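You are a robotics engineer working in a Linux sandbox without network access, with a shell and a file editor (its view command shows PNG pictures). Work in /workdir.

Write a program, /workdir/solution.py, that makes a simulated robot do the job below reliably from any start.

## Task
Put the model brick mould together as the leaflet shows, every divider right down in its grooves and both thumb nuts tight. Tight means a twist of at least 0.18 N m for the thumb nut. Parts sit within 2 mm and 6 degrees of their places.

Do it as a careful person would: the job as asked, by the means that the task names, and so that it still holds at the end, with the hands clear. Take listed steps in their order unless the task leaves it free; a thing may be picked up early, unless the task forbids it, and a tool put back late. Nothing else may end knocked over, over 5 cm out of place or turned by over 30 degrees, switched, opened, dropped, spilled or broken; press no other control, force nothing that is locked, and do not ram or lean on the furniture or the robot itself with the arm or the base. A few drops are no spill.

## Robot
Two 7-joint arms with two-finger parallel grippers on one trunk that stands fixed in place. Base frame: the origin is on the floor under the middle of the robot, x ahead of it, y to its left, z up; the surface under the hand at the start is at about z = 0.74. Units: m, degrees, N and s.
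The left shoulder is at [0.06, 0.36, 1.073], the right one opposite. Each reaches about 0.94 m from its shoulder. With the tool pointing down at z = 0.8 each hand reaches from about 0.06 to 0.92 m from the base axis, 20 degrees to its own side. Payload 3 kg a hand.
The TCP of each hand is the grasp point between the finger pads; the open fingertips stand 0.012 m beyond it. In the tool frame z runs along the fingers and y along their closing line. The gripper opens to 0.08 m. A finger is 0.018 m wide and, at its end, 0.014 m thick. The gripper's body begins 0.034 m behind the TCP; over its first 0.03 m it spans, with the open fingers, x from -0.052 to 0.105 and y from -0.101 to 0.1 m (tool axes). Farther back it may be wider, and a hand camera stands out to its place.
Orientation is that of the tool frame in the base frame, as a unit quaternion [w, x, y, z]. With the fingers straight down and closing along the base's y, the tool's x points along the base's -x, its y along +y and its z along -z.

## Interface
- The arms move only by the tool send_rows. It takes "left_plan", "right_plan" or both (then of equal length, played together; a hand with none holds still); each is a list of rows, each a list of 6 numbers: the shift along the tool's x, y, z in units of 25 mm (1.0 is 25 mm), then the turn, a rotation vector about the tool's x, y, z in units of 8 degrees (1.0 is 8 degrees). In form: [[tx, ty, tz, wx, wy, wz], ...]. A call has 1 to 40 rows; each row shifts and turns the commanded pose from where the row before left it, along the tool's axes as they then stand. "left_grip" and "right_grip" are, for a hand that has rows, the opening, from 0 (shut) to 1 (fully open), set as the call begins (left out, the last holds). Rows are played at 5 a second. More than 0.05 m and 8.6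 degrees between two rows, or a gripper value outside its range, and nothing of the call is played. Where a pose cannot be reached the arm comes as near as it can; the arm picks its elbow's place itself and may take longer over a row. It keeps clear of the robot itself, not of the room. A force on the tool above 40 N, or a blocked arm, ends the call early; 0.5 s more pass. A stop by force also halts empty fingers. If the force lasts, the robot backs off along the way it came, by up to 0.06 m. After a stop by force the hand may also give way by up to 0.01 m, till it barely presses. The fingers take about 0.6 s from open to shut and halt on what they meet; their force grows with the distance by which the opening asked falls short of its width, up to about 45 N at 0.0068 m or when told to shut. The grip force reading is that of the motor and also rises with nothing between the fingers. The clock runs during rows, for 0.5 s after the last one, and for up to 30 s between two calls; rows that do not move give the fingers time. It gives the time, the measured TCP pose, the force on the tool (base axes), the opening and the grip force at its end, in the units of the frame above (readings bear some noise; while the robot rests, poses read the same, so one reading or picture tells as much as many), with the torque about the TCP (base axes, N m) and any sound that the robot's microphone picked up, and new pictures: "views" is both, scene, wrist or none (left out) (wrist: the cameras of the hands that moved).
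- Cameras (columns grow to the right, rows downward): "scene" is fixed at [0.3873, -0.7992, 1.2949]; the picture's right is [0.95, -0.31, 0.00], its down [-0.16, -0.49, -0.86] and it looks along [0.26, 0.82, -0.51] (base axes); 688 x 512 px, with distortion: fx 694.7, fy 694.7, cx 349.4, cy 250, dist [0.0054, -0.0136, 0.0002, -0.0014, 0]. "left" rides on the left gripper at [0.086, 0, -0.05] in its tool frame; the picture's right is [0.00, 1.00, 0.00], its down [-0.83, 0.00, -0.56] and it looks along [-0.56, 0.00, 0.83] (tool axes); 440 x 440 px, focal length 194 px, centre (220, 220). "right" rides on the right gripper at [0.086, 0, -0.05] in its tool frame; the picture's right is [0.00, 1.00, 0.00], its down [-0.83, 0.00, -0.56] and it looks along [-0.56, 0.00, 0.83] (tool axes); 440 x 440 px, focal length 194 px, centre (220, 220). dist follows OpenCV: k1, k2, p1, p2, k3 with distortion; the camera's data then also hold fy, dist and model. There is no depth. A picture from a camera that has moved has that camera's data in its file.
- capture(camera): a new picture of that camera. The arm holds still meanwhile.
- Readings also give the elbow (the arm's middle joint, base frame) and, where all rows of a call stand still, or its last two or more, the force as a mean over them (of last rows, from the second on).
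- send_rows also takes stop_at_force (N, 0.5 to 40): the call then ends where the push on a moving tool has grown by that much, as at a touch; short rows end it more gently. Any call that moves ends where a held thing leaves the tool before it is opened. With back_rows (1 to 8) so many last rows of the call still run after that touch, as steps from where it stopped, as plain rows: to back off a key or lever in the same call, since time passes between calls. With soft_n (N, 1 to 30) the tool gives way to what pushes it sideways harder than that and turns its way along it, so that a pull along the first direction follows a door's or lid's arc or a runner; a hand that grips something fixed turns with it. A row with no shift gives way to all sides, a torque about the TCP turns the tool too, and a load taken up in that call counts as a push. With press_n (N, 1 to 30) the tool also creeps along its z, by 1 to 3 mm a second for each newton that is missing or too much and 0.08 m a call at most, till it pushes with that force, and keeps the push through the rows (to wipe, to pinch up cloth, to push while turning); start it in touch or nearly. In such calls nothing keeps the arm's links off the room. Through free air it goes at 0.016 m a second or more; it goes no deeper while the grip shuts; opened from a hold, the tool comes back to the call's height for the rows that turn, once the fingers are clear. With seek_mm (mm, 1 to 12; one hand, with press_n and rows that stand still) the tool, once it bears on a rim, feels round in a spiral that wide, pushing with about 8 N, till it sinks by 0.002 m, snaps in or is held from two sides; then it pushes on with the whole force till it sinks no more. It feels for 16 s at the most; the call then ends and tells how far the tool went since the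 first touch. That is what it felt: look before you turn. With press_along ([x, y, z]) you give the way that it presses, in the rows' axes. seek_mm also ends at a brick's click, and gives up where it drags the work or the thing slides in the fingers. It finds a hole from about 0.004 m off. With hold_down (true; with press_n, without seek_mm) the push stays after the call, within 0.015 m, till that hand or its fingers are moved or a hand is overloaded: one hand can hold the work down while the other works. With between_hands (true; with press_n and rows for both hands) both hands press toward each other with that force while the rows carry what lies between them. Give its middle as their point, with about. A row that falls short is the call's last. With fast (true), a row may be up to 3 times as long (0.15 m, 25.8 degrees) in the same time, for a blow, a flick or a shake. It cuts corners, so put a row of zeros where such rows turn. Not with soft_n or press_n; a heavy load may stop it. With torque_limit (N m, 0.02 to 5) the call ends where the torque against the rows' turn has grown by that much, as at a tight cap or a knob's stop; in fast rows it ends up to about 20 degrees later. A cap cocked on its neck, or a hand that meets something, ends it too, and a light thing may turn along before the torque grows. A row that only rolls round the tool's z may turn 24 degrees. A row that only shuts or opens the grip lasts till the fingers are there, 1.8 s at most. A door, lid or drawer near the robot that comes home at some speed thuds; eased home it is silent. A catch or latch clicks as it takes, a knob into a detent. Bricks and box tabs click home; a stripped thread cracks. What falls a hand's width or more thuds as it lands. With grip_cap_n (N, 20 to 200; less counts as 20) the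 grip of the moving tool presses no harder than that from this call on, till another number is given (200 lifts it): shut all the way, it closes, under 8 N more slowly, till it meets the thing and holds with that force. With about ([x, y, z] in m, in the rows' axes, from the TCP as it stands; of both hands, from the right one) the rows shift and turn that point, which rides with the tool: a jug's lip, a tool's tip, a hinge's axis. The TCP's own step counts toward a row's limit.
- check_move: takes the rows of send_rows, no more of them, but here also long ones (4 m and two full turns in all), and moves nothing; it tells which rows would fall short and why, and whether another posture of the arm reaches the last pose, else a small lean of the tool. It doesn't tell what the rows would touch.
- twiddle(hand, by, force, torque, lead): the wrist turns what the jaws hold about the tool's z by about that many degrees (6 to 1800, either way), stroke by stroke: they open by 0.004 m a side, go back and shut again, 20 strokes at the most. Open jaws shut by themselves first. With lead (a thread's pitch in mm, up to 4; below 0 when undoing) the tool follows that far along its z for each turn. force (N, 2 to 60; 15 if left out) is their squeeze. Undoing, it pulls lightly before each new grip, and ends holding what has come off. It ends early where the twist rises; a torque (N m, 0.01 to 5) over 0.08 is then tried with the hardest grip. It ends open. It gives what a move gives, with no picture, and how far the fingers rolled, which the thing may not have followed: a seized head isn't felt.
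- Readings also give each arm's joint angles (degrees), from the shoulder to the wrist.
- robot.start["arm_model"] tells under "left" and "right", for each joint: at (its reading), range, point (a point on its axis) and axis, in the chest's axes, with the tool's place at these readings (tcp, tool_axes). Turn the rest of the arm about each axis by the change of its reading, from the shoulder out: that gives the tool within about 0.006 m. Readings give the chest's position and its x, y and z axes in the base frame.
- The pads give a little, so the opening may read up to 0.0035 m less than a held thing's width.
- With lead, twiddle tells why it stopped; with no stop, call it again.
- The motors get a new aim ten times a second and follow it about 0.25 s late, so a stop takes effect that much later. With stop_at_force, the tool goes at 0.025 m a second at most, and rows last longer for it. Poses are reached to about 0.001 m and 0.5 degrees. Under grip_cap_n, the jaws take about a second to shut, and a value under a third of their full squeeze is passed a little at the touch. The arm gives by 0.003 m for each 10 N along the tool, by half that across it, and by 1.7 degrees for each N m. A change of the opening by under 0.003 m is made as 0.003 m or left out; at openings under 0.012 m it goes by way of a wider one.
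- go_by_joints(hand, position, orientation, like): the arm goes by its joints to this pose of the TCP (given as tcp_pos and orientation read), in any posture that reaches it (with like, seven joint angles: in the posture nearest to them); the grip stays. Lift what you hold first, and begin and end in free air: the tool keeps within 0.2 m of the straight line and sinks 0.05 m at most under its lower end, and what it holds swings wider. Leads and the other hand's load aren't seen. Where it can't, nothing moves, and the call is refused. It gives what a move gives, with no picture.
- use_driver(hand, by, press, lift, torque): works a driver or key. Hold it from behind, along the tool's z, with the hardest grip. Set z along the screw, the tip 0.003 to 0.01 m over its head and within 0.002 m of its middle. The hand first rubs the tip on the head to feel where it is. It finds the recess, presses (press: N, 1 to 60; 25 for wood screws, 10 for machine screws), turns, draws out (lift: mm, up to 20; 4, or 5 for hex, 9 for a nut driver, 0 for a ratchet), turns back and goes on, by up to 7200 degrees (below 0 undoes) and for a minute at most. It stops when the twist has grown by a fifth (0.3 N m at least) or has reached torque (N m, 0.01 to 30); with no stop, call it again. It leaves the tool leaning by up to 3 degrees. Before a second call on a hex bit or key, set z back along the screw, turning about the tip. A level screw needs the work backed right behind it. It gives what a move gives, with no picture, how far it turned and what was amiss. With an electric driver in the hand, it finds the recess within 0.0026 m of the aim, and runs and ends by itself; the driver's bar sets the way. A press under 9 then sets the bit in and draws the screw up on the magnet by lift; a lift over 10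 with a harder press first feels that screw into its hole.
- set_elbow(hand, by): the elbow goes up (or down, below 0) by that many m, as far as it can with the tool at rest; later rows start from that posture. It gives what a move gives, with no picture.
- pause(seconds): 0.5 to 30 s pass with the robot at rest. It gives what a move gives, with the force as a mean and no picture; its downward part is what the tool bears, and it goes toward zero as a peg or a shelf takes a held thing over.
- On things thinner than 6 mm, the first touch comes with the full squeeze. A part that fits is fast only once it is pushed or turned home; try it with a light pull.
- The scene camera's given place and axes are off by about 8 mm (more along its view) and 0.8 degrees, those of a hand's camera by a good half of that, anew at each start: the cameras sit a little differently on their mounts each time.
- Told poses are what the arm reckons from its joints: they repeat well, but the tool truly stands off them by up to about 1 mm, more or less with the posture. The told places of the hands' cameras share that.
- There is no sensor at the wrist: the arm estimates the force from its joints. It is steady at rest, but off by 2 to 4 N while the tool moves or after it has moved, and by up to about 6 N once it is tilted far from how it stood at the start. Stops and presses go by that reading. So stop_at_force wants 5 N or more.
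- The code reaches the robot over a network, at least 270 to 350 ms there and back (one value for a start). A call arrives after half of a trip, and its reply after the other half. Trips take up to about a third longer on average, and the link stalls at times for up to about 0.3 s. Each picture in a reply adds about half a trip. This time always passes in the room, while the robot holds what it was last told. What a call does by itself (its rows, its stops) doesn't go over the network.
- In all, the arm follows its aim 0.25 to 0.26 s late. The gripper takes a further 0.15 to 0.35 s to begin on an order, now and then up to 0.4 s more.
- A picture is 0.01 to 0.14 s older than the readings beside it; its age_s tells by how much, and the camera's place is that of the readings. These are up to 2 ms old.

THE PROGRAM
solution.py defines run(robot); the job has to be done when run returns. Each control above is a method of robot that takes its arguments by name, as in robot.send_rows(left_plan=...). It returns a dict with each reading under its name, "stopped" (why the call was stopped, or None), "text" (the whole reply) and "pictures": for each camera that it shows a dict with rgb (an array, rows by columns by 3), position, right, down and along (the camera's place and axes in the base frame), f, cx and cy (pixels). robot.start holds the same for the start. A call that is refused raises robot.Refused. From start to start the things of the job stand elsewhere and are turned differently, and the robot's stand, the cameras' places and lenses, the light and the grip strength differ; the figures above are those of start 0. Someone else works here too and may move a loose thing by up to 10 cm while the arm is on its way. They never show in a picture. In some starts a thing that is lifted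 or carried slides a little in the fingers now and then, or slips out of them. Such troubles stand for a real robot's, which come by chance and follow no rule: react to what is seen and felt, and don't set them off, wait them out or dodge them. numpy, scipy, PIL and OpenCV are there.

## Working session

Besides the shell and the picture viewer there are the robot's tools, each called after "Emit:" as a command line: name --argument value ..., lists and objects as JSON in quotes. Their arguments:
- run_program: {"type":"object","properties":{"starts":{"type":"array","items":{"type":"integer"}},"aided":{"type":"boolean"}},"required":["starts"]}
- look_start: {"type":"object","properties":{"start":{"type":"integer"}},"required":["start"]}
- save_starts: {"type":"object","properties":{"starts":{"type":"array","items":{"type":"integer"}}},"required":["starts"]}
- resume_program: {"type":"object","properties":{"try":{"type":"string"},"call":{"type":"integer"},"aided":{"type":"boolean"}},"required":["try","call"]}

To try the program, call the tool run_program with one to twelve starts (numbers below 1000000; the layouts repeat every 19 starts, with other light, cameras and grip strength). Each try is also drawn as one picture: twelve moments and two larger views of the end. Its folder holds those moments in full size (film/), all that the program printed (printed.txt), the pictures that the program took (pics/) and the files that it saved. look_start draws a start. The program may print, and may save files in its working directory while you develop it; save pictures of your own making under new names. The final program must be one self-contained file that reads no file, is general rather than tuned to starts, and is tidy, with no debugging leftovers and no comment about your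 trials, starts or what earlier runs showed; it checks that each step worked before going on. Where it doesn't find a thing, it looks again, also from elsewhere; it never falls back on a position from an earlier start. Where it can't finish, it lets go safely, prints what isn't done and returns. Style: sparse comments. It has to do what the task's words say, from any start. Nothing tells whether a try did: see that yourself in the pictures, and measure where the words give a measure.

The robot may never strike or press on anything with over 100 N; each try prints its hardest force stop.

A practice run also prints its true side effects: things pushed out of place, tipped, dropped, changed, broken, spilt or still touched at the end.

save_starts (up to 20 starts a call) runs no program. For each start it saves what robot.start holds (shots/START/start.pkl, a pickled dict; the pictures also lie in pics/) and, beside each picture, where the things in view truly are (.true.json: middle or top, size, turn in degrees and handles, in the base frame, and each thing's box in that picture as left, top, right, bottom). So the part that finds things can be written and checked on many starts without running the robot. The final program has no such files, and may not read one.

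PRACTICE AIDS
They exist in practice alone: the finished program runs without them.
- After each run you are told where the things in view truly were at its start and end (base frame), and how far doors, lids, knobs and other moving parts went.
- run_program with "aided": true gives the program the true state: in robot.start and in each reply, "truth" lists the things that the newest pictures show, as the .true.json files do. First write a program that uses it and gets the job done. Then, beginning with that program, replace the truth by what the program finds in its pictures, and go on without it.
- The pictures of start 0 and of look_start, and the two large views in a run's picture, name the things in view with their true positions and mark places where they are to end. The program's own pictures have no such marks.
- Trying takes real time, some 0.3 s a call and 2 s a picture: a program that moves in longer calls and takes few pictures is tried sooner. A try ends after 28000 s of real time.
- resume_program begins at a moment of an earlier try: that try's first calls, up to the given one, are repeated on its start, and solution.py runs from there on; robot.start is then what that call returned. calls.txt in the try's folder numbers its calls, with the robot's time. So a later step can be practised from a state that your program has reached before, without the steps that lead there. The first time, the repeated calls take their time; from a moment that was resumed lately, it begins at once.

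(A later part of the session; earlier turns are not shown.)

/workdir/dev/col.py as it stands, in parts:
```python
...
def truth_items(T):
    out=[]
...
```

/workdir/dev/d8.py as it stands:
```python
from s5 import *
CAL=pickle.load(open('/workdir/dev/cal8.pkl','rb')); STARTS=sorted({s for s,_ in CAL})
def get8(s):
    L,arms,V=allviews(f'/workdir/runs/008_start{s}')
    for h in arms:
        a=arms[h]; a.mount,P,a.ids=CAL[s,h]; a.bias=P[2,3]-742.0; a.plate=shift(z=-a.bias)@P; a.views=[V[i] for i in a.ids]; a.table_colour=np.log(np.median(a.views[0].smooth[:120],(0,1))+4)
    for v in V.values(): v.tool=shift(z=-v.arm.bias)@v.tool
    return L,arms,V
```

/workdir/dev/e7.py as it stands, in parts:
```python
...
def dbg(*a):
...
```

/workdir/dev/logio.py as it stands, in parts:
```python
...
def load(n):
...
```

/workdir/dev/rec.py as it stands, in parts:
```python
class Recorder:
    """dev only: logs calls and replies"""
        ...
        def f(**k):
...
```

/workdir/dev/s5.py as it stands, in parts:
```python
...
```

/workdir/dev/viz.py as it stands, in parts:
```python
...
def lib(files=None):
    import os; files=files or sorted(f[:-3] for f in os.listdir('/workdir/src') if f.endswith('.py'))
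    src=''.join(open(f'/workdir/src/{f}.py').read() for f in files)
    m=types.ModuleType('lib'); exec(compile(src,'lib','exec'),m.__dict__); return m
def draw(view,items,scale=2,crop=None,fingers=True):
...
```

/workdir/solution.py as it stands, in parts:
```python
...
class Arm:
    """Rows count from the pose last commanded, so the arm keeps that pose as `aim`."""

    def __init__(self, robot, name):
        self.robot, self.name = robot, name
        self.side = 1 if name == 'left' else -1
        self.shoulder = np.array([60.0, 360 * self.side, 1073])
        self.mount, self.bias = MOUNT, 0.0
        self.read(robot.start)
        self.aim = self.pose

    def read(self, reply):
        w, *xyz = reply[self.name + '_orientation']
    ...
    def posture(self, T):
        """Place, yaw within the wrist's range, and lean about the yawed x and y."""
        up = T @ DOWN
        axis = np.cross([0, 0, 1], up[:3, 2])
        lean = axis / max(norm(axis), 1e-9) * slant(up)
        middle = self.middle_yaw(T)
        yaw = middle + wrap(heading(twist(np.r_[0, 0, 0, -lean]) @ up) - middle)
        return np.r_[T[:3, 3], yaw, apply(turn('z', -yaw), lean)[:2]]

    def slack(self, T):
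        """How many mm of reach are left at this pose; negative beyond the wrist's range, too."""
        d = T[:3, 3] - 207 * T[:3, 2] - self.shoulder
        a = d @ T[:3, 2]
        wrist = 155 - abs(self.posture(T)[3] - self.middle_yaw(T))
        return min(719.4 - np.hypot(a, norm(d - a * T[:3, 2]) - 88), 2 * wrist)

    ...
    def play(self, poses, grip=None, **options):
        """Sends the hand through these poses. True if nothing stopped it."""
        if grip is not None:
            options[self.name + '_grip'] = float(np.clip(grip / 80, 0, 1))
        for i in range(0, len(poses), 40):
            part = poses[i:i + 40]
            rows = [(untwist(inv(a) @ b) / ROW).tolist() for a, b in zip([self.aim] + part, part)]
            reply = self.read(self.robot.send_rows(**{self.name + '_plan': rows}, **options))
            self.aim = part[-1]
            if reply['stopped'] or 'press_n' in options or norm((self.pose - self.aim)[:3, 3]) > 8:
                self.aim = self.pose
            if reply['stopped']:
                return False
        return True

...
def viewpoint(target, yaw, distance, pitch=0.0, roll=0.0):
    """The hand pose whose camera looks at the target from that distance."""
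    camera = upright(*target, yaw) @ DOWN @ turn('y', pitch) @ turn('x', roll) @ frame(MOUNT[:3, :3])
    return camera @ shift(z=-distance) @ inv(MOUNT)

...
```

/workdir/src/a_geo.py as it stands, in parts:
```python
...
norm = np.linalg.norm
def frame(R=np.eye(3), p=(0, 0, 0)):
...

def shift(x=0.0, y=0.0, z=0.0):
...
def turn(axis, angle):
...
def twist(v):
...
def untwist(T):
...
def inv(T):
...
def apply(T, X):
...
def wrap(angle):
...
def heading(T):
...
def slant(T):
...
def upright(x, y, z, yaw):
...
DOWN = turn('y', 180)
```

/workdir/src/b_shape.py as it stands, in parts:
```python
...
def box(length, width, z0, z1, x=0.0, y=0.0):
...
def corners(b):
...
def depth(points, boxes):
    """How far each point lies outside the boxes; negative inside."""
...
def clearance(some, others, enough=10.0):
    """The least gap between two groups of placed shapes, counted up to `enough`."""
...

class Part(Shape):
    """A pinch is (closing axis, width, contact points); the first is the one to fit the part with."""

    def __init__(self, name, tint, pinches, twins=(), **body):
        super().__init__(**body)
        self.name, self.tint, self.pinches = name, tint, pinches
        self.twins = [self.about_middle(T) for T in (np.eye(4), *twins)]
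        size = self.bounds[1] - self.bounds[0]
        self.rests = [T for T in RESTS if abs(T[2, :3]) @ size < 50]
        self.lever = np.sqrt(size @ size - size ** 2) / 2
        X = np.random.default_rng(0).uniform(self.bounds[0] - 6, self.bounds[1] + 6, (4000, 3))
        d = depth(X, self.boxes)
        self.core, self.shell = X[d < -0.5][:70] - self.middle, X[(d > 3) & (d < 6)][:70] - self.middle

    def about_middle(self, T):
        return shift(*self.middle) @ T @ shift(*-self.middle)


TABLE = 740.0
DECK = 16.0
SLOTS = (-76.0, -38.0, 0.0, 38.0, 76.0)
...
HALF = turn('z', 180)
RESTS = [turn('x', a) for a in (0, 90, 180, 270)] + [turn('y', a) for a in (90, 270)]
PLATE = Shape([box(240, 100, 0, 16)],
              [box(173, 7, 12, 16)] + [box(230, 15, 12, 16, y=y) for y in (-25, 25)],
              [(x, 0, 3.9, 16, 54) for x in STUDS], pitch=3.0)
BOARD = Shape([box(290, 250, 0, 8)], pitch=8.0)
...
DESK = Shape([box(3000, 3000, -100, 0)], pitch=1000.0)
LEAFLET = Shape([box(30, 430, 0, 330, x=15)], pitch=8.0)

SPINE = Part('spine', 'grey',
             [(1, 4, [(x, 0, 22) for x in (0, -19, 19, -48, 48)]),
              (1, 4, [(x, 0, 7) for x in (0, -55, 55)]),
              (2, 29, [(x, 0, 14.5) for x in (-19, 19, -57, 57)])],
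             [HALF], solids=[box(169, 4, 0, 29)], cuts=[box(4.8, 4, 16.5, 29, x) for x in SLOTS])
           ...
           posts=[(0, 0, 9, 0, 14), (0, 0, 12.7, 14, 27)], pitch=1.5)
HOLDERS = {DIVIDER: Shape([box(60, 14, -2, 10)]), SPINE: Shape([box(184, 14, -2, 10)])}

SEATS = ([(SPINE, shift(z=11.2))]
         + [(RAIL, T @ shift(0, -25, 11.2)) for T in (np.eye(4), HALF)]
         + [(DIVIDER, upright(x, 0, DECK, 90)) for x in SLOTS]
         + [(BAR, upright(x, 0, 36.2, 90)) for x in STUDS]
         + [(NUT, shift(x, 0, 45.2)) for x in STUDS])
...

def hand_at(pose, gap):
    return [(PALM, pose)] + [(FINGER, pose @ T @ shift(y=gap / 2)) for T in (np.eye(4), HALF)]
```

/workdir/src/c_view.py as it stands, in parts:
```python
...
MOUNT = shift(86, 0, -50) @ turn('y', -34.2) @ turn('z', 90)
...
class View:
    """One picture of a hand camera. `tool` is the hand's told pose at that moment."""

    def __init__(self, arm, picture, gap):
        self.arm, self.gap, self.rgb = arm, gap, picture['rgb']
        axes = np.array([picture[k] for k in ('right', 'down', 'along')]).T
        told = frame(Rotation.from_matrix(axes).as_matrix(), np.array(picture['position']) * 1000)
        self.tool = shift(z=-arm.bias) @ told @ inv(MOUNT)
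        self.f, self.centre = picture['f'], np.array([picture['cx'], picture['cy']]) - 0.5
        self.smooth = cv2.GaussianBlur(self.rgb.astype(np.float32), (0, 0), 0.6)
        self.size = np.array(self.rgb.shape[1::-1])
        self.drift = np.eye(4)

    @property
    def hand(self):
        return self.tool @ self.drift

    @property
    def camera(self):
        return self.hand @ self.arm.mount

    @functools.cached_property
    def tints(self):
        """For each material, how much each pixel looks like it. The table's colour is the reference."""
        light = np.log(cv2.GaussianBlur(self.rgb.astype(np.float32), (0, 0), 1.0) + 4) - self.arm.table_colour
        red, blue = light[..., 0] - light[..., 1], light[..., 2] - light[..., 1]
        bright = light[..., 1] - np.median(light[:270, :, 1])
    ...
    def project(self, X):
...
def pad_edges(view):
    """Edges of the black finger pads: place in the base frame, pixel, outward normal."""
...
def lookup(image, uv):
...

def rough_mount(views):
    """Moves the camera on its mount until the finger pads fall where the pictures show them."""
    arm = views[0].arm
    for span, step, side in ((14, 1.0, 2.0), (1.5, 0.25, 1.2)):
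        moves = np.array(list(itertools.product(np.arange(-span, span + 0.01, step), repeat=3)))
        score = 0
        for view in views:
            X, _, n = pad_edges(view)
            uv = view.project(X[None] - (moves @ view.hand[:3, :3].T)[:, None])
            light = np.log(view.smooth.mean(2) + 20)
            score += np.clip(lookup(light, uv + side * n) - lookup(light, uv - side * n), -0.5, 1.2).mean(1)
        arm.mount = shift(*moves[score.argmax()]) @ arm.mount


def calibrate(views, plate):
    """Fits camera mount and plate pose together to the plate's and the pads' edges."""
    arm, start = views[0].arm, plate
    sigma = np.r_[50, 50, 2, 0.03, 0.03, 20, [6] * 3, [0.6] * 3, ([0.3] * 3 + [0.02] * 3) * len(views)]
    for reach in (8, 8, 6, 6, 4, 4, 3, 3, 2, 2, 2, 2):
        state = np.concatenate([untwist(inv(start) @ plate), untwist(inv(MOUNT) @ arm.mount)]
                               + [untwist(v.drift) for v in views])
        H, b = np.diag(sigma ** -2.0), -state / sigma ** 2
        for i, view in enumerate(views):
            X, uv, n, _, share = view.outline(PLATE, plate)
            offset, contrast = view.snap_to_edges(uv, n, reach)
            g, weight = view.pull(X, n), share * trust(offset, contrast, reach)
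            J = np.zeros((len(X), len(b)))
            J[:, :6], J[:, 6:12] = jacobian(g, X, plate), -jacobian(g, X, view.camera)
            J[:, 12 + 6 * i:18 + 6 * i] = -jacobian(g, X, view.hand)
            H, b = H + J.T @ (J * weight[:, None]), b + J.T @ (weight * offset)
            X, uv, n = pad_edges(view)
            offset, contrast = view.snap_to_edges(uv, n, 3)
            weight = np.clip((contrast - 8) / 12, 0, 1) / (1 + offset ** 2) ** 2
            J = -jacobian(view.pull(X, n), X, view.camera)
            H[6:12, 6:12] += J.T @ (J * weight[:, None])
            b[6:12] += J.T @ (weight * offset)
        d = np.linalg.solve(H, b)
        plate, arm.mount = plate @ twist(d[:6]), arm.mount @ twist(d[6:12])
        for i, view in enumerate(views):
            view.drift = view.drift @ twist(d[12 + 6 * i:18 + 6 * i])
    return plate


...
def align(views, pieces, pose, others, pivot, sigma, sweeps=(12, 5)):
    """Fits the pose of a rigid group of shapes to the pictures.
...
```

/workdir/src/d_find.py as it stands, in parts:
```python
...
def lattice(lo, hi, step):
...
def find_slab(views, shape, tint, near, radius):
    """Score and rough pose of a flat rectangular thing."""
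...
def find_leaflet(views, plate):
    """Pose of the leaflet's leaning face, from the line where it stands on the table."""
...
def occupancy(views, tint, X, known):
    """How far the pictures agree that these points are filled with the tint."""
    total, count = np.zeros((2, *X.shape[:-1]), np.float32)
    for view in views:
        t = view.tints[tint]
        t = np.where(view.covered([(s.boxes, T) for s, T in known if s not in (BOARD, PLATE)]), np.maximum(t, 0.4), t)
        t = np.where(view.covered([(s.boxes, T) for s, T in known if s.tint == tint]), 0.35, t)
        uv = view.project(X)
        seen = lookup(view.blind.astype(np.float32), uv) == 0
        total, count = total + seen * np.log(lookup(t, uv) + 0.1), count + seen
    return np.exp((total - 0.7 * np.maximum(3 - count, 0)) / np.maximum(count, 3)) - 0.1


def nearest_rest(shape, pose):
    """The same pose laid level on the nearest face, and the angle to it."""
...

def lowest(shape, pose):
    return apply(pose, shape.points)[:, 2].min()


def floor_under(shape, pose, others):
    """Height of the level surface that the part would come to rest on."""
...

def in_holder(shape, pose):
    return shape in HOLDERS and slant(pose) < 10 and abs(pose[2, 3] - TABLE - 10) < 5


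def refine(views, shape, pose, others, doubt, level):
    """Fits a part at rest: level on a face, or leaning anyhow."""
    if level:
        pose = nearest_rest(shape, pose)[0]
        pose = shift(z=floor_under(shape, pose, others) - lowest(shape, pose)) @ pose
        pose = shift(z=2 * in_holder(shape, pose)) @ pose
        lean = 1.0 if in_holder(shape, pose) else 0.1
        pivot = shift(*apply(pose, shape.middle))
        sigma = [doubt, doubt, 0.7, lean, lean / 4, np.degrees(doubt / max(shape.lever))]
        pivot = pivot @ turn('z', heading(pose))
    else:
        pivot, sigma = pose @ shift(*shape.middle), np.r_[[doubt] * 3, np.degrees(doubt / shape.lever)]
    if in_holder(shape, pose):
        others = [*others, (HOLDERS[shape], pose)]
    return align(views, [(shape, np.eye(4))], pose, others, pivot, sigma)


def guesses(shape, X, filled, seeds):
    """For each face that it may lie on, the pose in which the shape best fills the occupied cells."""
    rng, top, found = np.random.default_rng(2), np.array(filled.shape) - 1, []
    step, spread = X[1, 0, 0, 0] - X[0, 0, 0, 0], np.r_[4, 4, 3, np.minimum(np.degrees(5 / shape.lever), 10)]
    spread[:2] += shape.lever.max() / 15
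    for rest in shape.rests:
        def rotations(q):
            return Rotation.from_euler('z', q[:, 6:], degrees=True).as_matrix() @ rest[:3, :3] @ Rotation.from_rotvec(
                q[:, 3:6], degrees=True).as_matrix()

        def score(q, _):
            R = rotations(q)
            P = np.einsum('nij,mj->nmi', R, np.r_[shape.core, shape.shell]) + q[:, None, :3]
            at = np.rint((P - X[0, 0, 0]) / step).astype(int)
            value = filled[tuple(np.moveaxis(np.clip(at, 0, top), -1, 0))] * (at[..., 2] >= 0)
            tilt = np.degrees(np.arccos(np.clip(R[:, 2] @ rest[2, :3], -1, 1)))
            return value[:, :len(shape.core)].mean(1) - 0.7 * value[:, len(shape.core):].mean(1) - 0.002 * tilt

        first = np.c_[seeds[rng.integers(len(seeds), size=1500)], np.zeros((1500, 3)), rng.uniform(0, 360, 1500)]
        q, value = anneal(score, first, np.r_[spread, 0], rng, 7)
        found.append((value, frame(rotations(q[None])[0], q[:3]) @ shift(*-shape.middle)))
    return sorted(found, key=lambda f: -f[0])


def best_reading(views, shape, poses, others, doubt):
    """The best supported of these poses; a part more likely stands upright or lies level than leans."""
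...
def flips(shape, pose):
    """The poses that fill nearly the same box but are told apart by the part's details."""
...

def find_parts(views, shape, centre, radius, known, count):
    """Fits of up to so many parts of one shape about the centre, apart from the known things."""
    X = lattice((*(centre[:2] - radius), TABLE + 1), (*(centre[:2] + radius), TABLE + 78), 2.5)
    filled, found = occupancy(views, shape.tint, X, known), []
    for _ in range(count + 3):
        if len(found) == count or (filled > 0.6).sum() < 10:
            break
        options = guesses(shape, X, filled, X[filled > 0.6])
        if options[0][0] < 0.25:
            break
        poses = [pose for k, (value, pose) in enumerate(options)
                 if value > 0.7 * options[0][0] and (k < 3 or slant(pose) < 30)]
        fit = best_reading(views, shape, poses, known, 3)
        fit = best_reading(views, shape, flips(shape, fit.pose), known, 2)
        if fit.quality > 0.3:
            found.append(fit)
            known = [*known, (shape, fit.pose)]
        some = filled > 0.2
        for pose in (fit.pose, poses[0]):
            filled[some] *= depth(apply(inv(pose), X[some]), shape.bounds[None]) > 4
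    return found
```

```bash
cd /workdir; export OMP_NUM_THREADS=1 OPENBLAS_NUM_THREADS=1; cat > dev/t7.py <<'E'
from d8 import *
for s in (0,3,5,9,12,18):
    L,arms,V=get8(s); T={(t['name'],*t['centre'],*t['size']) for v in V.values() for t in (v.truth or []) if not any(k in t['name'] for k in ('leaf','divider','rail','bar','nut','spine','board','plate'))}
    print(s,*T)
E
python3 dev/t7.py; grep -E "^(==|lift|end|held)" runs/007_start7/dbg.txt | cut -c1-70 | paste - - - - - | cut -c1-250; tail -12 runs/007_start7/dbg.txt | cut -c1-330; cat runs/007_start7/printed.txt | head -5
```

```text
0 ('sealed plaster tub', 0.985, 0.615, 0.803, 0.134, 0.134, 0.127) ('grey trial tile', 1.01, -0.365, 0.744, 0.13, 0.09, 0.008) ('red trial tile', 1.01, -0.535, 0.744, 0.13, 0.09, 0.008)
3 ('grey trial tile', 1.01, -0.315, 0.744, 0.13, 0.09, 0.008) ('sealed plaster tub', 0.985, 0.665, 0.803, 0.134, 0.134, 0.127)
5 ('grey trial tile', 1.01, -0.415, 0.744, 0.13, 0.09, 0.008) ('sealed plaster tub', 0.985, 0.565, 0.803, 0.134, 0.134, 0.127)
9 ('grey trial tile', 1.01, -0.265, 0.744, 0.13, 0.09, 0.008) ('sealed plaster tub', 0.985, 0.715, 0.803, 0.134, 0.134, 0.127)
12 ('grey trial tile', 1.01, -0.315, 0.744, 0.13, 0.09, 0.008) ('sealed plaster tub', 0.985, 0.665, 0.803, 0.134, 0.134, 0.127)
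18 ('grey trial tile', 1.01, -0.215, 0.744, 0.13, 0.09, 0.008) ('sealed plaster tub', 0.985, 0.765, 0.803, 0.134, 0.134, 0.127)
== spine left	lift True 3.7 [-0.2  0.3  0.8]	held [-0.71  0.01  0.76  0.09  0.23  0.04] 0.82	held [-0.48 -0.02  0.38 -0.03 -0.02 -0.03] 0.88	end [-0.84 -0.06  0.89  0.01  0.07 -0.19] 0.91
== rail right	lift True 11.5 [ 0.6  0.1 -1.3]	held [ 0.46 -0.03  0.27  0.13 -0.39 -0.04] 0.87	held [ 0.54 -0.02  0.48  0.15 -0.48 -0.03] 0.85	end [-0.01  0.07 -0.18  0.19 -0.39 -0.04] 0.82
== rail right	lift False 0.0 [-0.7  0.   0. ]	held [-0.39  0.06  0.36 -0.11  0.56 -0.15] 0.33	held [-0.53 -0.34  1.29  0.57  0.56  0.06] 0.39	end [-0.04 -0.1  -0.18  0.1   0.09  0.08] 0.16
== divider left	lift True 19.0 [1.2 1.9 0.4]	held [ 0.05 -0.8   0.57  0.68 -0.04  0.02] 0.62	held [ 0.03 -1.78 -1.07 -3.33  0.01  0.01] 0.64	end [-0.28  0.59  0.23  0.46  0.28 -0.27] 0.69
== divider left	lift True 19.0 [-0.7  1.   0.3]	held [ 0.05 -0.09  0.89  1.89  0.   -0.01] 0.60	held [ 0.06 -0.5  -0.49 -0.69  0.01 -0.  ] 0.42	end [-0.43 -0.09  0.41 -0.01 -0.11  0.03] 0.58
== divider left	lift True 19.0 [ 0.2  0.3 -1.6]	held [ 0.16 -0.86 -0.69 -0.13 -0.03  0.01] 0.55	held [ 0.1  -1.16 -0.43 -0.58  0.04 -0.04] 0.51	end [-0.54 -0.48  0.36 -0.03  0.16 -0.27] 0.61
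== divider left	lift True 19.0 [-1.5  0.2  0.3]	held [ 0.05 -1.82 -1.   -3.26 -0.01  0.01] 0.58	held [ 0.08 -1.11  0.9   0.07  0.03 -0.01] 0.39	end [-0.25 -0.65  0.35 -0.17 -0.03  0.05] 0.65
== divider left	lift True 19.0 [0.1 1.1 0.8]	held [ 0.13 -1.16 -1.6  -2.83  0.02  0.01] 0.70	held [ 0.15 -0.2  -0.55  0.51  0.02 -0.03] 0.44	end [-0.96 -0.15  0.28 -0.04  0.28 -0.24] 0.60
== bar right	lift True 73.1 [ 0.  -0.1 -0.8]	held [-0.08  2.1  -2.5  -0.24  0.04 -0.07] 0.72	held [-0.03  0.75 -1.63 -1.42  0.12 -0.1 ] 0.77	end [ 0.49  0.38 -0.38 -0.05 -0.04  0.05] 0.34
== bar right	lift True 73.1 [-0.4  1.2  0.2]	held [-0.08  0.59 -1.91 -1.33  0.11  0.02] 0.73	held [-0.07  0.64 -1.92 -1.2   0.14  0.  ] 0.70	end [-0.32 -0.43 -0.04  0.04  0.42 -0.42] 0.15
== nut right	lift True 25.6 [ 0.8  0.4 -0.9]	held [-0.11 -0.23  0.14 -1.87  0.02 -0.  ] 0.76	held [-0.12 -0.17  0.18 -1.77  0.04 -0.  ] 0.77	end [ 0.4  -0.42 -0.33  0.03 -0.    0.  ] 0.23
== nut right	lift True 25.6 [ 0.5  0.3 -0.8]	held [-0.03 -0.72  0.67 -1.86 -0.01  0.  ] 0.75	held [ 0.01 -0.6   0.67 -1.75  0.03 -0.  ] 0.87	end [-0.42 -0.84 -0.36  0.13  0.14 -0.  ] 0.22
plate [-0.74 -0.69  0.14 -0.   -0.    0.23] 0.49
held [ 0.01 -0.6   0.67 -1.75  0.03 -0.  ] 0.87
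  z 8.0 True at [-1.39 -0.2   6.14] F [-1.3  -0.72 -0.4 ] 
  z 6.5 True at [-1.39 -0.2   6.14] F [-0.5  -0.81  1.  ] 
  z 5.0 True at [-1.48 -0.18  6.14] F [ 0.01 -1.75  5.7 ] 
  z 3.5 True at [-1.48 -0.18  6.14] F [ 0.04 -2.47  7.5 ] 
  z 2.0 True at [-1.48 -0.18  6.04] F [ 0.22 -3.03  9.6 ] 
  z 0.5 True at [-1.53 -0.12  6.04] F [ 0.11 -4.85 13.5 ] 
time: 820.4|left_tcp_pos: [0.4816, 0.4003, 0.9811]|left_orientation: [-0.001, 0.001, 1.0, 0.001]|left_ft_force: [-1.4, 1.3, 1.3]|left_mean force: [-1.43, 1.27, 1.26]|left_torque: [-0.15, -0.23, -0.06]|left_finger_gap: 0.0291|left_grip_force: 0.0|left_joint angles: [-71.7, -32.4, 66.1, 146.2, 36.8, 54.5, -33.0]|left_elbow: [0.086
time: 884.2|left_tcp_pos: [0.4816, 0.4003, 0.9811]|left_orientation: [-0.001, 0.001, 1.0, 0.001]|left_ft_force: [-0.6, 1.7, 0.3]|left_mean force: [-0.6, 1.71, 0.34]|left_torque: [-0.32, -0.28, -0.04]|left_finger_gap: 0.0291|left_grip_force: 0.0|left_joint angles: [-71.5, -32.2, 65.9, 146.2, 36.6, 54.4, -32.9]|left_elbow: [0.0871
time: 941.4|left_tcp_pos: [0.4816, 0.4003, 0.9811]|left_orientation: [-0.001, 0.001, 1.0, 0.001]|left_ft_force: [-2.0, 1.1, 0.6]|left_mean force: [-2.01, 1.14, 0.59]|left_torque: [-0.07, -0.16, 0.08]|left_finger_gap: 0.0291|left_grip_force: 0.1|left_joint angles: [-71.4, -32.1, 65.8, 146.3, 36.5, 54.4, -32.8]|left_elbow: [0.0871
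end [-0.42 -0.84 -0.36  0.13  0.14 -0.  ] 0.22
```

```bash
cd /workdir; python3 - <<'E'
s=open('src/b_shape.py').read()
i=s.index("class Part("); j=s.index("    def about_middle")
s=s[:i]+'''class Part(Shape):
    """A pinch is (closing axis, width, how far the fingertips pass the contact, contact points).

    The first pinch is the one to fit the part with. `entry` is the height over its seat at which the
    part first meets its guides; `twins` are the turns that leave it unchanged.
    """

    def __init__(self, name, tint, entry, pinches, twins=(), **body):
        super().__init__(**body)
        self.name, self.tint, self.entry, self.pinches = name, tint, entry, pinches
        self.twins = [self.about_middle(T) for T in (np.eye(4), *twins)]
        size = self.bounds[1] - self.bounds[0]
        self.rests = [T for T in RESTS if abs(T[2, :3]) @ size < 50]
        self.lever = np.sqrt(size @ size - size ** 2) / 2
        X = np.random.default_rng(0).uniform(self.bounds[0] - 6, self.bounds[1] + 6, (4000, 3))
        d = depth(X, self.boxes)
        self.core, self.shell = X[d < -0.5][:70] - self.middle, X[(d > 3) & (d < 6)][:70] - self.middle

'''+s[j:]
i=s.index("SPINE = Part"); j=s.index("HOLDERS =")
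s=s[:i]+'''SPINE = Part('spine', 'grey', 5,
             [(1, 4, 8, [(x, 0, 22) for x in (0, -19, 19, -48, 48)]),
              (1, 4, 7, [(x, 0, 7) for x in (0, -55, 55)]),
              (2, 29, 6, [(x, 0, 14.5) for x in (-19, 19, -57, 57)])],
             [HALF], solids=[box(169, 4, 0, 29)], cuts=[box(4.8, 4, 16.5, 29, x) for x in SLOTS])
RAIL = Part('rail', 'blue', 5,
            [(1, 12, 7, [(x, 0, 23.5) for x in (0, -19, 19, -48, 48)]),
             (1, 12, 7, [(x, 0, 5.5) for x in (0, -55, 55)]),
             (2, 29, 6, [(x, 0, 14.5) for x in (0, -30, 30, -60, 60)])],
            solids=[box(226, 12, 0, 29)],
            cuts=[box(4.8, 4, 0, 29, x, 4) for x in SLOTS] + [box(19, 12, 25, 29, x) for x in (-97.3, 97.3)])
DIVIDER = Part('divider', 'gold', 24,
               [(0, 20, 6, [(0, 0, 32)]), (0, 45, 6, [(0, 0, 9), (0, 0, 17)]), (2, 39, 6, [(0, 0, 19.5)]),
                (1, 4, 6, [(0, 0, 32), (-15, 0, 10), (15, 0, 10)])],
               [HALF], solids=[box(45, 4, 0, 24), box(20, 4, 24, 39)], cuts=[box(4.7, 4, 0, 12.5)], pitch=1.2)
BAR = Part('bar', 'black', 18,
           [(0, 74, 6, [(0, 0, 4.5)]), (1, 18, 6, [(x, 0, 4.5) for x in (0, -24, 24)]),
            (2, 9, 6, [(x, 0, 4.5) for x in (0, -24, 24)])],
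           [HALF, turn('x', 180), turn('y', 180)],
           solids=[box(74, 18, 0, 9)], bores=[(0, 0, 4.7, 0, 9)], pitch=1.5)
NUT = Part('nut', 'gold', 9,
           [(1, 25.4, 7, [(0, 0, 20.5)]), (1, 18, 6, [(0, 0, 4)]), (2, 27, 6, [(0, 0, 13.5)])],
           [turn('z', a) for a in range(30, 360, 30)],
           posts=[(0, 0, 9, 0, 14), (0, 0, 12.7, 14, 27)], pitch=1.5)
PARTS = (SPINE, RAIL, DIVIDER, BAR, NUT)
'''+s[j:]
s=s.replace("(0, 74, 6,","(0, 74, 3.5,")
s=s.replace('''def hand_at(''','''class Thing:
    """A shape at a pose that is kept up to date; it unpacks like a (shape, pose) pair."""

    def __init__(self, shape, pose):
        self.shape, self.pose = shape, pose

    def __iter__(self):
        return iter((self.shape, self.pose))

    @property
    def middle(self):
        return apply(self.pose, self.shape.middle)


def hand_at(''')
open('src/b_shape.py','w').write(s)

s=open('src/c_view.py').read()
s=s.replace("self.tool = shift(z=-arm.bias) @ told @ inv(MOUNT)","self.told = told @ inv(MOUNT)")
s=s.replace('''    """One picture of a hand camera. `tool` is the hand's told pose at that moment."""''','''    """One picture of a hand camera. `tool` is the hand's pose as told, `hand` as corrected by `drift`."""''')
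s=s.replace('''    @property
    def hand(self):''','''    @property
    def tool(self):
        return shift(z=-self.arm.bias) @ self.told

    @property
    def hand(self):''')
open('src/c_view.py','w').write(s)
s=open('dev/d8.py').read()
s=s.replace("    for v in V.values(): v.tool=shift(z=-v.arm.bias)@v.tool\n","")
open('dev/d8.py','w').write(s)

s=open('src/d_find.py').read()
i=s.index("def find_parts")
s=s[:i]+'''def find_parts(views, shapes, centre, radius, known, count):
    """Up to so many parts of these shapes of one tint about the centre, apart from the known things."""
    X = lattice((*(centre[:2] - radius), TABLE + 1), (*(centre[:2] + radius), TABLE + 78), 2.5)
    filled, found = occupancy(views, shapes[0].tint, X, known), []
    for _ in range(count + 3):
        seeds = X[filled > 0.6]
        if len(found) == count or len(seeds) < 10:
            break
        options = {shape: guesses(shape, X, filled, seeds) for shape in shapes}
        shape = max(shapes, key=lambda s: options[s][0][0])
        top, spot = options[shape][0][0], apply(options[shape][0][1], shape.middle)
        if top < 0.25:
            break
        readings = []
        for shape in shapes:
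            if len(shapes) > 1:
                options[shape] = guesses(shape, X, filled, seeds[np.argsort(norm(seeds - spot, axis=1))[:300]], spot)
            poses = [pose for k, (value, pose) in enumerate(options[shape])
                     if value > 0.6 * top and (k < 3 or slant(pose) < 30)]
            if poses:
                fit = best_reading(views, shape, poses, known, 3)
                readings.append((best_reading(views, shape, flips(shape, fit.pose), known, 2), shape))
        some = filled > 0.2
        filled[some] *= norm(X[some] - spot, axis=1) > 15
        if readings:
            fit, shape = max(readings, key=lambda r: r[0].evidence)
            note('found', shape.name, apply(fit.pose, shape.middle), '%.0f hull %.2f q %.2f' % (slant(fit.pose), top, fit.quality))  # dbg
            filled[some] *= depth(apply(inv(fit.pose), X[some]), shape.bounds[None]) > 4
            if fit.quality > 0.33:
                found.append(Thing(shape, fit.pose))
                known = [*known, found[-1]]
    return found
'''
s=s.replace("def guesses(shape, X, filled, seeds):","def guesses(shape, X, filled, seeds, near=None):")
s=s.replace("            return value[:, :len(shape.core)].mean(1) - 0.7 * value[:, len(shape.core):].mean(1) - 0.002 * tilt\n",
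"""            away = 0 if near is None else norm(q[:, :3] - near, axis=1) > 25
            return value[:, :len(shape.core)].mean(1) - 0.7 * value[:, len(shape.core):].mean(1) - 0.002 * tilt - away
""")
s=s.replace('''    return align(views, [(shape, np.eye(4))], pose, others, pivot, sigma)
''','''    fit = align(views, [(shape, np.eye(4))], pose, others, pivot, sigma)
    if shape is NUT and 10 < slant(fit.pose) < 170:
        return fit._replace(pose=fit.pose @ turn('z', np.degrees(np.arctan2(fit.pose[2, 1], fit.pose[2, 0]))))
    return fit
''')
s=s.replace('''def in_holder(''','''def lies_level(shape, pose, others):
    tilt = nearest_rest(shape, pose)[1]
    return (in_holder(shape, pose) or tilt < 1.5) and abs(lowest(shape, pose) - floor_under(shape, pose, others)) < 3.5


def in_holder(''')
open('src/d_find.py','w').write(s)
E
cat > src/e_arm.py <<'E'


# ---------------------------------------------------------------- arms

ROW = np.array([25, 25, 25, 8, 8, 8.0])


class Setback(Exception):
    """A step didn't work; the job looks again and goes on."""


class Arm:
    """Rows count from the pose last commanded, so the arm keeps that pose as `aim`.

    `load` is the part in the fingers, with its pose in the hand's frame.
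    """

    def __init__(self, robot, name):
        self.robot, self.name = robot, name
        self.side = 1 if name == 'left' else -1
        self.shoulder = np.array([60.0, 360 * self.side, 1073])
        self.home = shift(430, 480 * self.side, 1000) @ DOWN
        self.mount, self.bias, self.table_colour = MOUNT, 0.0, None
        self.load = self.grasp = None
        self.read(robot.start)
        self.aim = self.pose

    def read(self, reply):
        w, *xyz = reply[self.name + '_orientation']
        place = np.array(reply[self.name + '_tcp_pos']) * 1000 - [0, 0, self.bias]
        self.pose = frame(Rotation.from_quat([*xyz, w]).as_matrix(), place)
        self.gap = reply[self.name + '_finger_gap'] * 1000
        self.reply = reply
        return reply

    def holds(self, width):
        return max(width - 3.6, 1.5) < self.gap < width + 2

    def middle_yaw(self, T):
        d = T[:3, 3] - 207 * T[:3, 2] - self.shoulder
        return np.degrees(np.arctan2(d[1], d[0])) - 45 * self.side

    def posture(self, T):
        """Place, yaw within the wrist's range, and lean about the yawed x and y."""
        up = T @ DOWN
        axis = np.cross([0, 0, 1], up[:3, 2])
        lean = axis / max(norm(axis), 1e-9) * slant(up)
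        middle = self.middle_yaw(T)
        yaw = middle + wrap(heading(twist(np.r_[0, 0, 0, -lean]) @ up) - middle)
        return np.r_[T[:3, 3], yaw, apply(turn('z', -yaw), lean)[:2]]

    def slack(self, T):
        """How many mm of reach are left at this pose; negative beyond the wrist's range, too."""
        d = T[:3, 3] - 207 * T[:3, 2] - self.shoulder
        a = d @ T[:3, 2]
        wrist = 155 - abs(self.posture(T)[3] - self.middle_yaw(T))
        return min(719.4 - np.hypot(a, norm(d - a * T[:3, 2]) - 88), 2 * wrist, 260 + self.side * T[1, 3])

    def route(self, start, *goals, step=40):
        poses = [start]
        for goal in goals:
            a, b = self.posture(poses[-1]), self.posture(goal)
            n = int(max(1, np.ceil(norm((b - a)[:3]) / step), np.ceil((abs(b - a)[3] + norm((b - a)[4:])) / 8)))
            poses += [upright(*q[:4]) @ twist(np.r_[0, 0, 0, q[4:], 0]) @ DOWN for q in np.linspace(a, b, n + 1)[1:]]
        return poses[1:]

    def rows(self, poses):
        return {self.name + '_plan': [(untwist(inv(a) @ b) / ROW).tolist() for a, b in zip([self.aim] + poses, poses)]}

    def can_follow(self, *goals):
        poses = self.route(self.aim, *goals, step=400)
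        poses = poses[::-1][::-(-len(poses) // 40)][::-1]
        reply = self.robot.check_move(**self.rows(poses))
        note('check', self.name, reply['text'][:150].replace('\n', '|'))  # dbg
        return not any('fall short' in key for key in reply)

    def play(self, poses, grip=None, **options):
        """Sends the hand through these poses. True if nothing stopped it."""
        if grip is not None:
            options[self.name + '_grip'] = float(np.clip(grip / 80, 0, 1))
        for i in range(0, len(poses), 40):
            part = poses[i:i + 40]
            reply = self.read(self.robot.send_rows(**self.rows(part), **options))
            self.aim = part[-1]
            if reply['stopped'] or 'press_n' in options or norm((self.pose - self.aim)[:3, 3]) > 8:
                note('  stop', self.name, reply['time'], (self.pose - self.aim)[:3, 3], reply[self.name + '_ft_force'], self.gap, str(reply['stopped'])[:90])  # dbg
                self.aim = self.pose
            if self.load and not self.holds(self.grasp.width):
                raise Setback(f'the {self.load.shape.name} slipped out of the fingers')
            if reply['stopped']:
                return False
        return True

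    def go(self, *goals, step=40, **options):
        poses = self.route(self.aim, *goals, step=step)
        return self.play(poses + poses[-1:], **options)

    def move(self, *goals, **options):
        if not self.go(*goals, **options):
            raise Setback(f'the {self.name} hand met something')

    def feel(self, goal, step=1.5):
        """Goes slowly and ends at a touch. Gives the way that was left."""
        self.go(goal, step=step, stop_at_force=7)
        return norm((self.pose - goal)[:3, 3])

    def grip(self, opening):
        self.play([self.aim] * 3, grip=opening)

    def let_go(self, opening):
        self.load = None
        self.grip(opening)

    def look(self, free=True):
        view = View(self, self.robot.capture(camera=self.name)['pictures'][self.name], self.gap)
        view.tag = len(self.robot.log)  # dbg
        if free:
            self.aim = view.tool
        return view


def viewpoint(target, yaw, distance, pitch=0.0):
    """The hand pose whose camera looks at the target from that distance."""
    camera = upright(*target, yaw) @ DOWN @ turn('y', pitch) @ frame(MOUNT[:3, :3])
    return camera @ shift(z=-distance) @ inv(MOUNT)
E
cat > src/f_plan.py <<'E'


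# ---------------------------------------------------------------- choosing grasps

# `hold` is the hand's pose in the part's frame once shut; `reach` the one it comes in, maybe rolled.
Grasp = collections.namedtuple('Grasp', 'cost hold reach width opening thin fitting')
Contact = collections.namedtuple('Contact', 'cost frame width deepest fitting')


@functools.cache
def contacts(shape):
    """All ways of pinching a part, as hand frames with their origin at the contact."""
    found, axes = [], np.eye(3)
    for k, (axis, width, deepest, points) in enumerate(shape.pinches):
        y, z = axes[axis], axes[1] if axis == 2 else -axes[2]
        for twin, point, angle, side in itertools.product(
                shape.twins if shape in (NUT, BAR) else shape.twins[:1], points, range(-180, 180, 15), (0, 180)):
            T = twin @ frame(np.c_[np.cross(y, z), y, z], point) @ turn('y', angle) @ turn('z', side)
            fitting = k == 0 and abs(angle) <= (0 if shape is NUT else 30)
            slope = 0 if shape is NUT and axis == 2 else abs((angle + 45) % 90 - 45)
            cost = 0.5 * slope + 0.15 * abs(point[0]) + 3 * (not fitting)
            if not any(np.allclose(T, c.frame, atol=1e-6) and c.fitting >= fitting for c in found[::-1][:600:1] if shape in (NUT, BAR)):
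                found.append(Contact(cost, T, width, deepest, fitting))
    return found


def strain(arm, hand):
    """How awkward a pose is for an arm; infinite out of reach."""
    slack = arm.slack(hand)
    if slack < 3:
        return np.inf
    return 0.8 * max(0, 20 - slack) + 0.1 * slant(hand @ DOWN) + 0.02 * abs(arm.posture(hand)[3] - arm.middle_yaw(hand))


def widest(hand, width, others, margins):
    """The widest of these openings that leaves the fingers room, and that room."""
    best = (-np.inf, 0)
    for margin in margins:
        opening = min(width + 2 * margin, 80)
        room = clearance(hand_at(hand, opening), others, 2.5)
        if room > best[0] + 0.3:
            best = room, opening
        if room >= 2.5:
            break
    return best[::-1]


def make_grasp(contact, roll, part, others, seated=None):
    """The deepest grasp at this contact for which there is room, at the seat too if one is given."""
    shape, width = part.shape, contact.width
    back = -contact.frame[:3, 2]
    above = min((shape.bounds[int(b > 0), k] - contact.frame[k, 3]) / b for k, b in enumerate(back) if abs(b) > 0.01)
    for deep in [contact.deepest] + [d for d in (4.6, 3.2, 2.2, 1.3, 0.3, -0.7) if d < contact.deepest]:
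        bite = deep + above - width / 2 * np.sin(np.radians(abs(roll)))
        reach, hold = (contact.frame @ turn('x', r) @ shift(z=deep - 12) for r in (roll, 0))
        if bite < 2.3:
            break
        if min(clearance(hand_at(part.pose @ reach, width + 4), others, 1),
               clearance(hand_at(hold, width + 4), [(shape, np.eye(4))], 1)) < 0.45:
            continue
        if seated and clearance(hand_at(seated[0] @ hold, width + 3.5), seated[1], 1) < 0.8:
            continue
        opening, room = widest(part.pose @ reach, width, others, (8, 5, 3, 2))
        leaflet = clearance(hand_at(part.pose @ reach, opening)[:1], others)
        cost = 25 / bite + 2 * (2.5 - room) + 12 / (opening - width) + 2 * (10 - leaflet)
        return Grasp(cost, hold, reach, width, opening, bite < 5, contact.fitting)


def approaches(arms, part, fitting):
    """Cost, arm, contact and roll of each way in which a hand reaches the part from above."""
    found = []
    for contact in contacts(part.shape):
        if contact.fitting < fitting or (part.pose @ contact.frame)[2, 2] > -0.6:
            continue
        for arm, roll in itertools.product(arms, (0,) if in_holder(*part) else (0, -6, 6, -11, 11, -15, 15)):
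            cost = contact.cost + abs(roll) + strain(arm, part.pose @ contact.frame @ turn('x', roll) @ shift(z=-6))
            if cost < np.inf:
                found.append((cost, arm, contact, roll))
    return sorted(found, key=lambda f: f[0])


def seatings(arm, shape, hold, plate, seats):
    """Cost, seat and the part's pose on the plate for each seat that the arm reaches with this hold."""
    options = [(strain(arm, plate @ seat @ twin @ hold), seat, seat @ twin)
               for seat in seats for twin in shape.twins if (twin @ hold)[2, 2] < -0.8]
    return sorted((o for o in options if o[0] < np.inf), key=lambda o: o[0])


def best_pick(arms, part, others, plate=None, seats=None, extra=None):
    """The best (arm, grasp): one that can fit the part if seats are given. `extra` adds to a grasp's cost."""
    best, least = None, np.inf
    for cost, arm, contact, roll in approaches(arms, part, seats is not None):
        if cost + 3 > least:
            break
        seated = None
        if seats is not None:
            options = seatings(arm, part.shape, contact.frame @ shift(z=-6), plate, seats)
            if not options or cost + options[0][0] + 3 > least:
                continue
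            cost, seated = cost + options[0][0], (plate @ options[0][2], others)
        grasp = make_grasp(contact, roll, part, others, seated)
        if grasp and cost + grasp.cost < least:
            cost += grasp.cost + (extra(arm, grasp) if extra else 0)
            if cost < least:
                best, least = (arm, grasp), cost
    return best


def best_take(taker, shape, given, plate, seats, mould):
    """Cost and grasp with which a second hand takes a part over so as to fit it, or to stand it up."""
    best, giver = (np.inf, None), hand_at(given.hold, given.width + 12)
    for contact in sorted((c for c in contacts(shape) if c.fitting), key=lambda c: c.cost):
        hold = contact.frame @ shift(z=contact.deepest - 12 - 9 * np.sin(np.radians(min(slant(contact.frame @ DOWN), 180 - slant(contact.frame @ DOWN)))))
        if contact.cost > best[0] or hold[:3, 2] @ given.hold[:3, 2] > 0.3:
            continue
        options = [o for o in seatings(taker, shape, hold, plate, seats)[:1]
                   if clearance(hand_at(plate @ o[2] @ hold, contact.width + 3.5), mould, 1) > 0.8]
        cost = contact.cost + (options[0][0] if options else np.inf if shape in HOLDERS else 25)
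        if cost < best[0]:
            opening = min(contact.width + 14, 80)
            hands = [hand_at(hold @ shift(z=-back), opening) for back in (0, 20, 45)]
            palms = min(clearance(hands[0][:1], giver, 25), clearance(hands[0], giver[:1], 25))
            cost += 0.6 * (25 - palms)
            if palms > 7 and cost < best[0] and all(clearance(h, giver, 3) > 2 for h in hands):
                best = cost, Grasp(cost, hold, hold, contact.width, opening, False, True)
    return best


def meetings(giver, taker, given, taken, place):
    """Poses of the part in the air at which both hands can hold it, the easiest first."""
    z1, z2 = given[:3, 2], taken[:3, 2]
    across = (z1 - z2) / norm(z1 - z2)
    down = z1 + z2 if norm(z1 + z2) > 0.2 else np.cross(across, given[:3, 0])
    down = down / norm(down)
    base = frame(np.c_[[giver.side, 0, 0], [0, -giver.side, 0], [0, 0, -1]] @ np.c_[np.cross(across, down), across, down].T)
    base = base @ shift(*-(given[:3, 3] + taken[:3, 3]) / 2)
    options = []
    for yaw, tip, swing in itertools.product((0, -25, 25, -50, 50), (0, -15, 15), range(-180, 180, 20)):
        pose = shift(*place) @ turn('z', yaw) @ turn('x', tip) @ turn('y', swing) @ base
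        hands = ((giver, pose @ given), (taker, pose @ taken))
        if all(slant(T @ DOWN) < 96 and arm.slack(T) > 25 for arm, T in hands):
            options.append((sum(strain(arm, T) + 0.3 * max(0, 90 - arm.slack(T)) for arm, T in hands)
                            + 0.1 * (abs(yaw) + abs(tip)), pose))
    return [pose for _, pose in sorted(options, key=lambda o: o[0])]
E
cat > src/g_job.py <<'E'


# ---------------------------------------------------------------- the job

CENTRE = np.array([680.0, 40, 750])
BENCH = np.array([470.0, 30, TABLE])
PLATE_Z = TABLE + 2
TORQUE = 0.3
LEAD = 1.25


class Job:
    def __init__(self, robot):
        self.robot = robot
        self.arms = [Arm(robot, 'right'), Arm(robot, 'left')]
        self.plate = self.leaflet = None
        self.fixed = [(DESK, shift(z=TABLE))]
        self.loose, self.built, self.phantoms = [], [], []
        self.todo = list(SEATS)
        self.last_seen = None

    def mould(self):
        return [(shape, self.plate @ T) for shape, T in [(PLATE, np.eye(4)), *self.built]] if self.plate is not None else []

    def things(self, but=None):
        return self.fixed + self.mould() + [t for t in self.loose if t is not but]

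    def seats(self, shape):
        return [T for s, T in self.todo if s is shape]

    def other(self, arm):
        return self.arms[arm is self.arms[0]]

    # ---- moving about

    def aloft(self, arm, hand):
        """The nearest pose at which hand and load clear everything on the table."""
        bodies = hand_at(hand, 80) + ([(arm.load.shape, hand @ arm.load.pose)] if arm.load else [])
        X = np.concatenate([apply(T, corners(b)) for s, T in bodies for b in s.boxes])
        ceiling = max([TABLE + 57] + [apply(T, s.corners)[:, 2].max() for s, T in self.things() if s is not LEAFLET]) + 15
        move = shift(z=max(0, ceiling - X[:, 2].min()))
        if self.leaflet is not None:
            move[0, 3] = -max(0, apply(inv(self.leaflet) @ move, X)[:, 0].max() + 12) / self.leaflet[0, 0]
        return move @ hand

    def travel(self, arm, goal, grip=None):
        start = self.aloft(arm, arm.aim)
        over = [self.aloft(arm, T) for T in arm.route(start, self.aloft(arm, goal), step=28 if arm.load else 40)]
        poses = arm.route(arm.aim, start, step=20) + arm.route(start, *over, step=48) + arm.route(over[-1], goal, goal, step=20)
        if not arm.play(poses, grip=grip):
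            raise Setback(f'the {arm.name} hand met something')

    def park(self, arm):
        if norm((arm.aim - arm.home)[:3, 3]) > 20:
            self.travel(arm, arm.home)

    def look_from(self, arm, hand, grip=None):
        """Takes a picture from as near this pose as the arm gets."""
        self.park(self.other(arm))
        excess = wrap(arm.posture(hand)[3] - arm.middle_yaw(hand))
        hand = shift(*hand[:3, 3]) @ turn('z', np.clip(excess, -140, 140) - excess) @ frame(hand[:3, :3])
        hand = self.aloft(arm, hand)
        for _ in range(60):
            if arm.slack(hand) < 12:
                hand = shift(*(5 * (arm.shoulder - hand[:3, 3]) / norm((arm.shoulder - hand[:3, 3])[:2]))[:2]) @ hand
        self.travel(arm, hand, grip)
        return arm.look()

    def survey(self, arm, centre, distance):
        yaws = sorted((-75, 0, 75), key=lambda yaw: abs(yaw - arm.posture(arm.aim)[3]))
        yaws = [yaws[0], 0, -yaws[0]] if yaws[0] else [75, 0, -75]
        return [self.look_from(arm, viewpoint([*centre[:2], TABLE + 10], yaw, distance), None if arm.load else 80) for yaw in yaws]

    # ---- finding things

    def fit_mould(self, views, pose, doubt, others=()):
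        pose = upright(*pose[:2, 3], PLATE_Z, heading(pose))
        return align(views, [(PLATE, np.eye(4)), *self.built], pose, [*self.loose, *others], pose,
                     [doubt, doubt, 0.7, 0.1, 0.1, doubt / 2.5], (12, 5) if doubt > 2 else (5,))

    def find_mould(self, arm):
        """Looks for the plate afresh, from further off."""
        for shift_by, yaw in ((0, 0), (-60, 40), (60, -40)):
            view = self.look_from(arm, viewpoint(CENTRE + [0, shift_by, 0], yaw, 330))
            score, pose = find_slab([view], PLATE, 'mould', CENTRE, 300)
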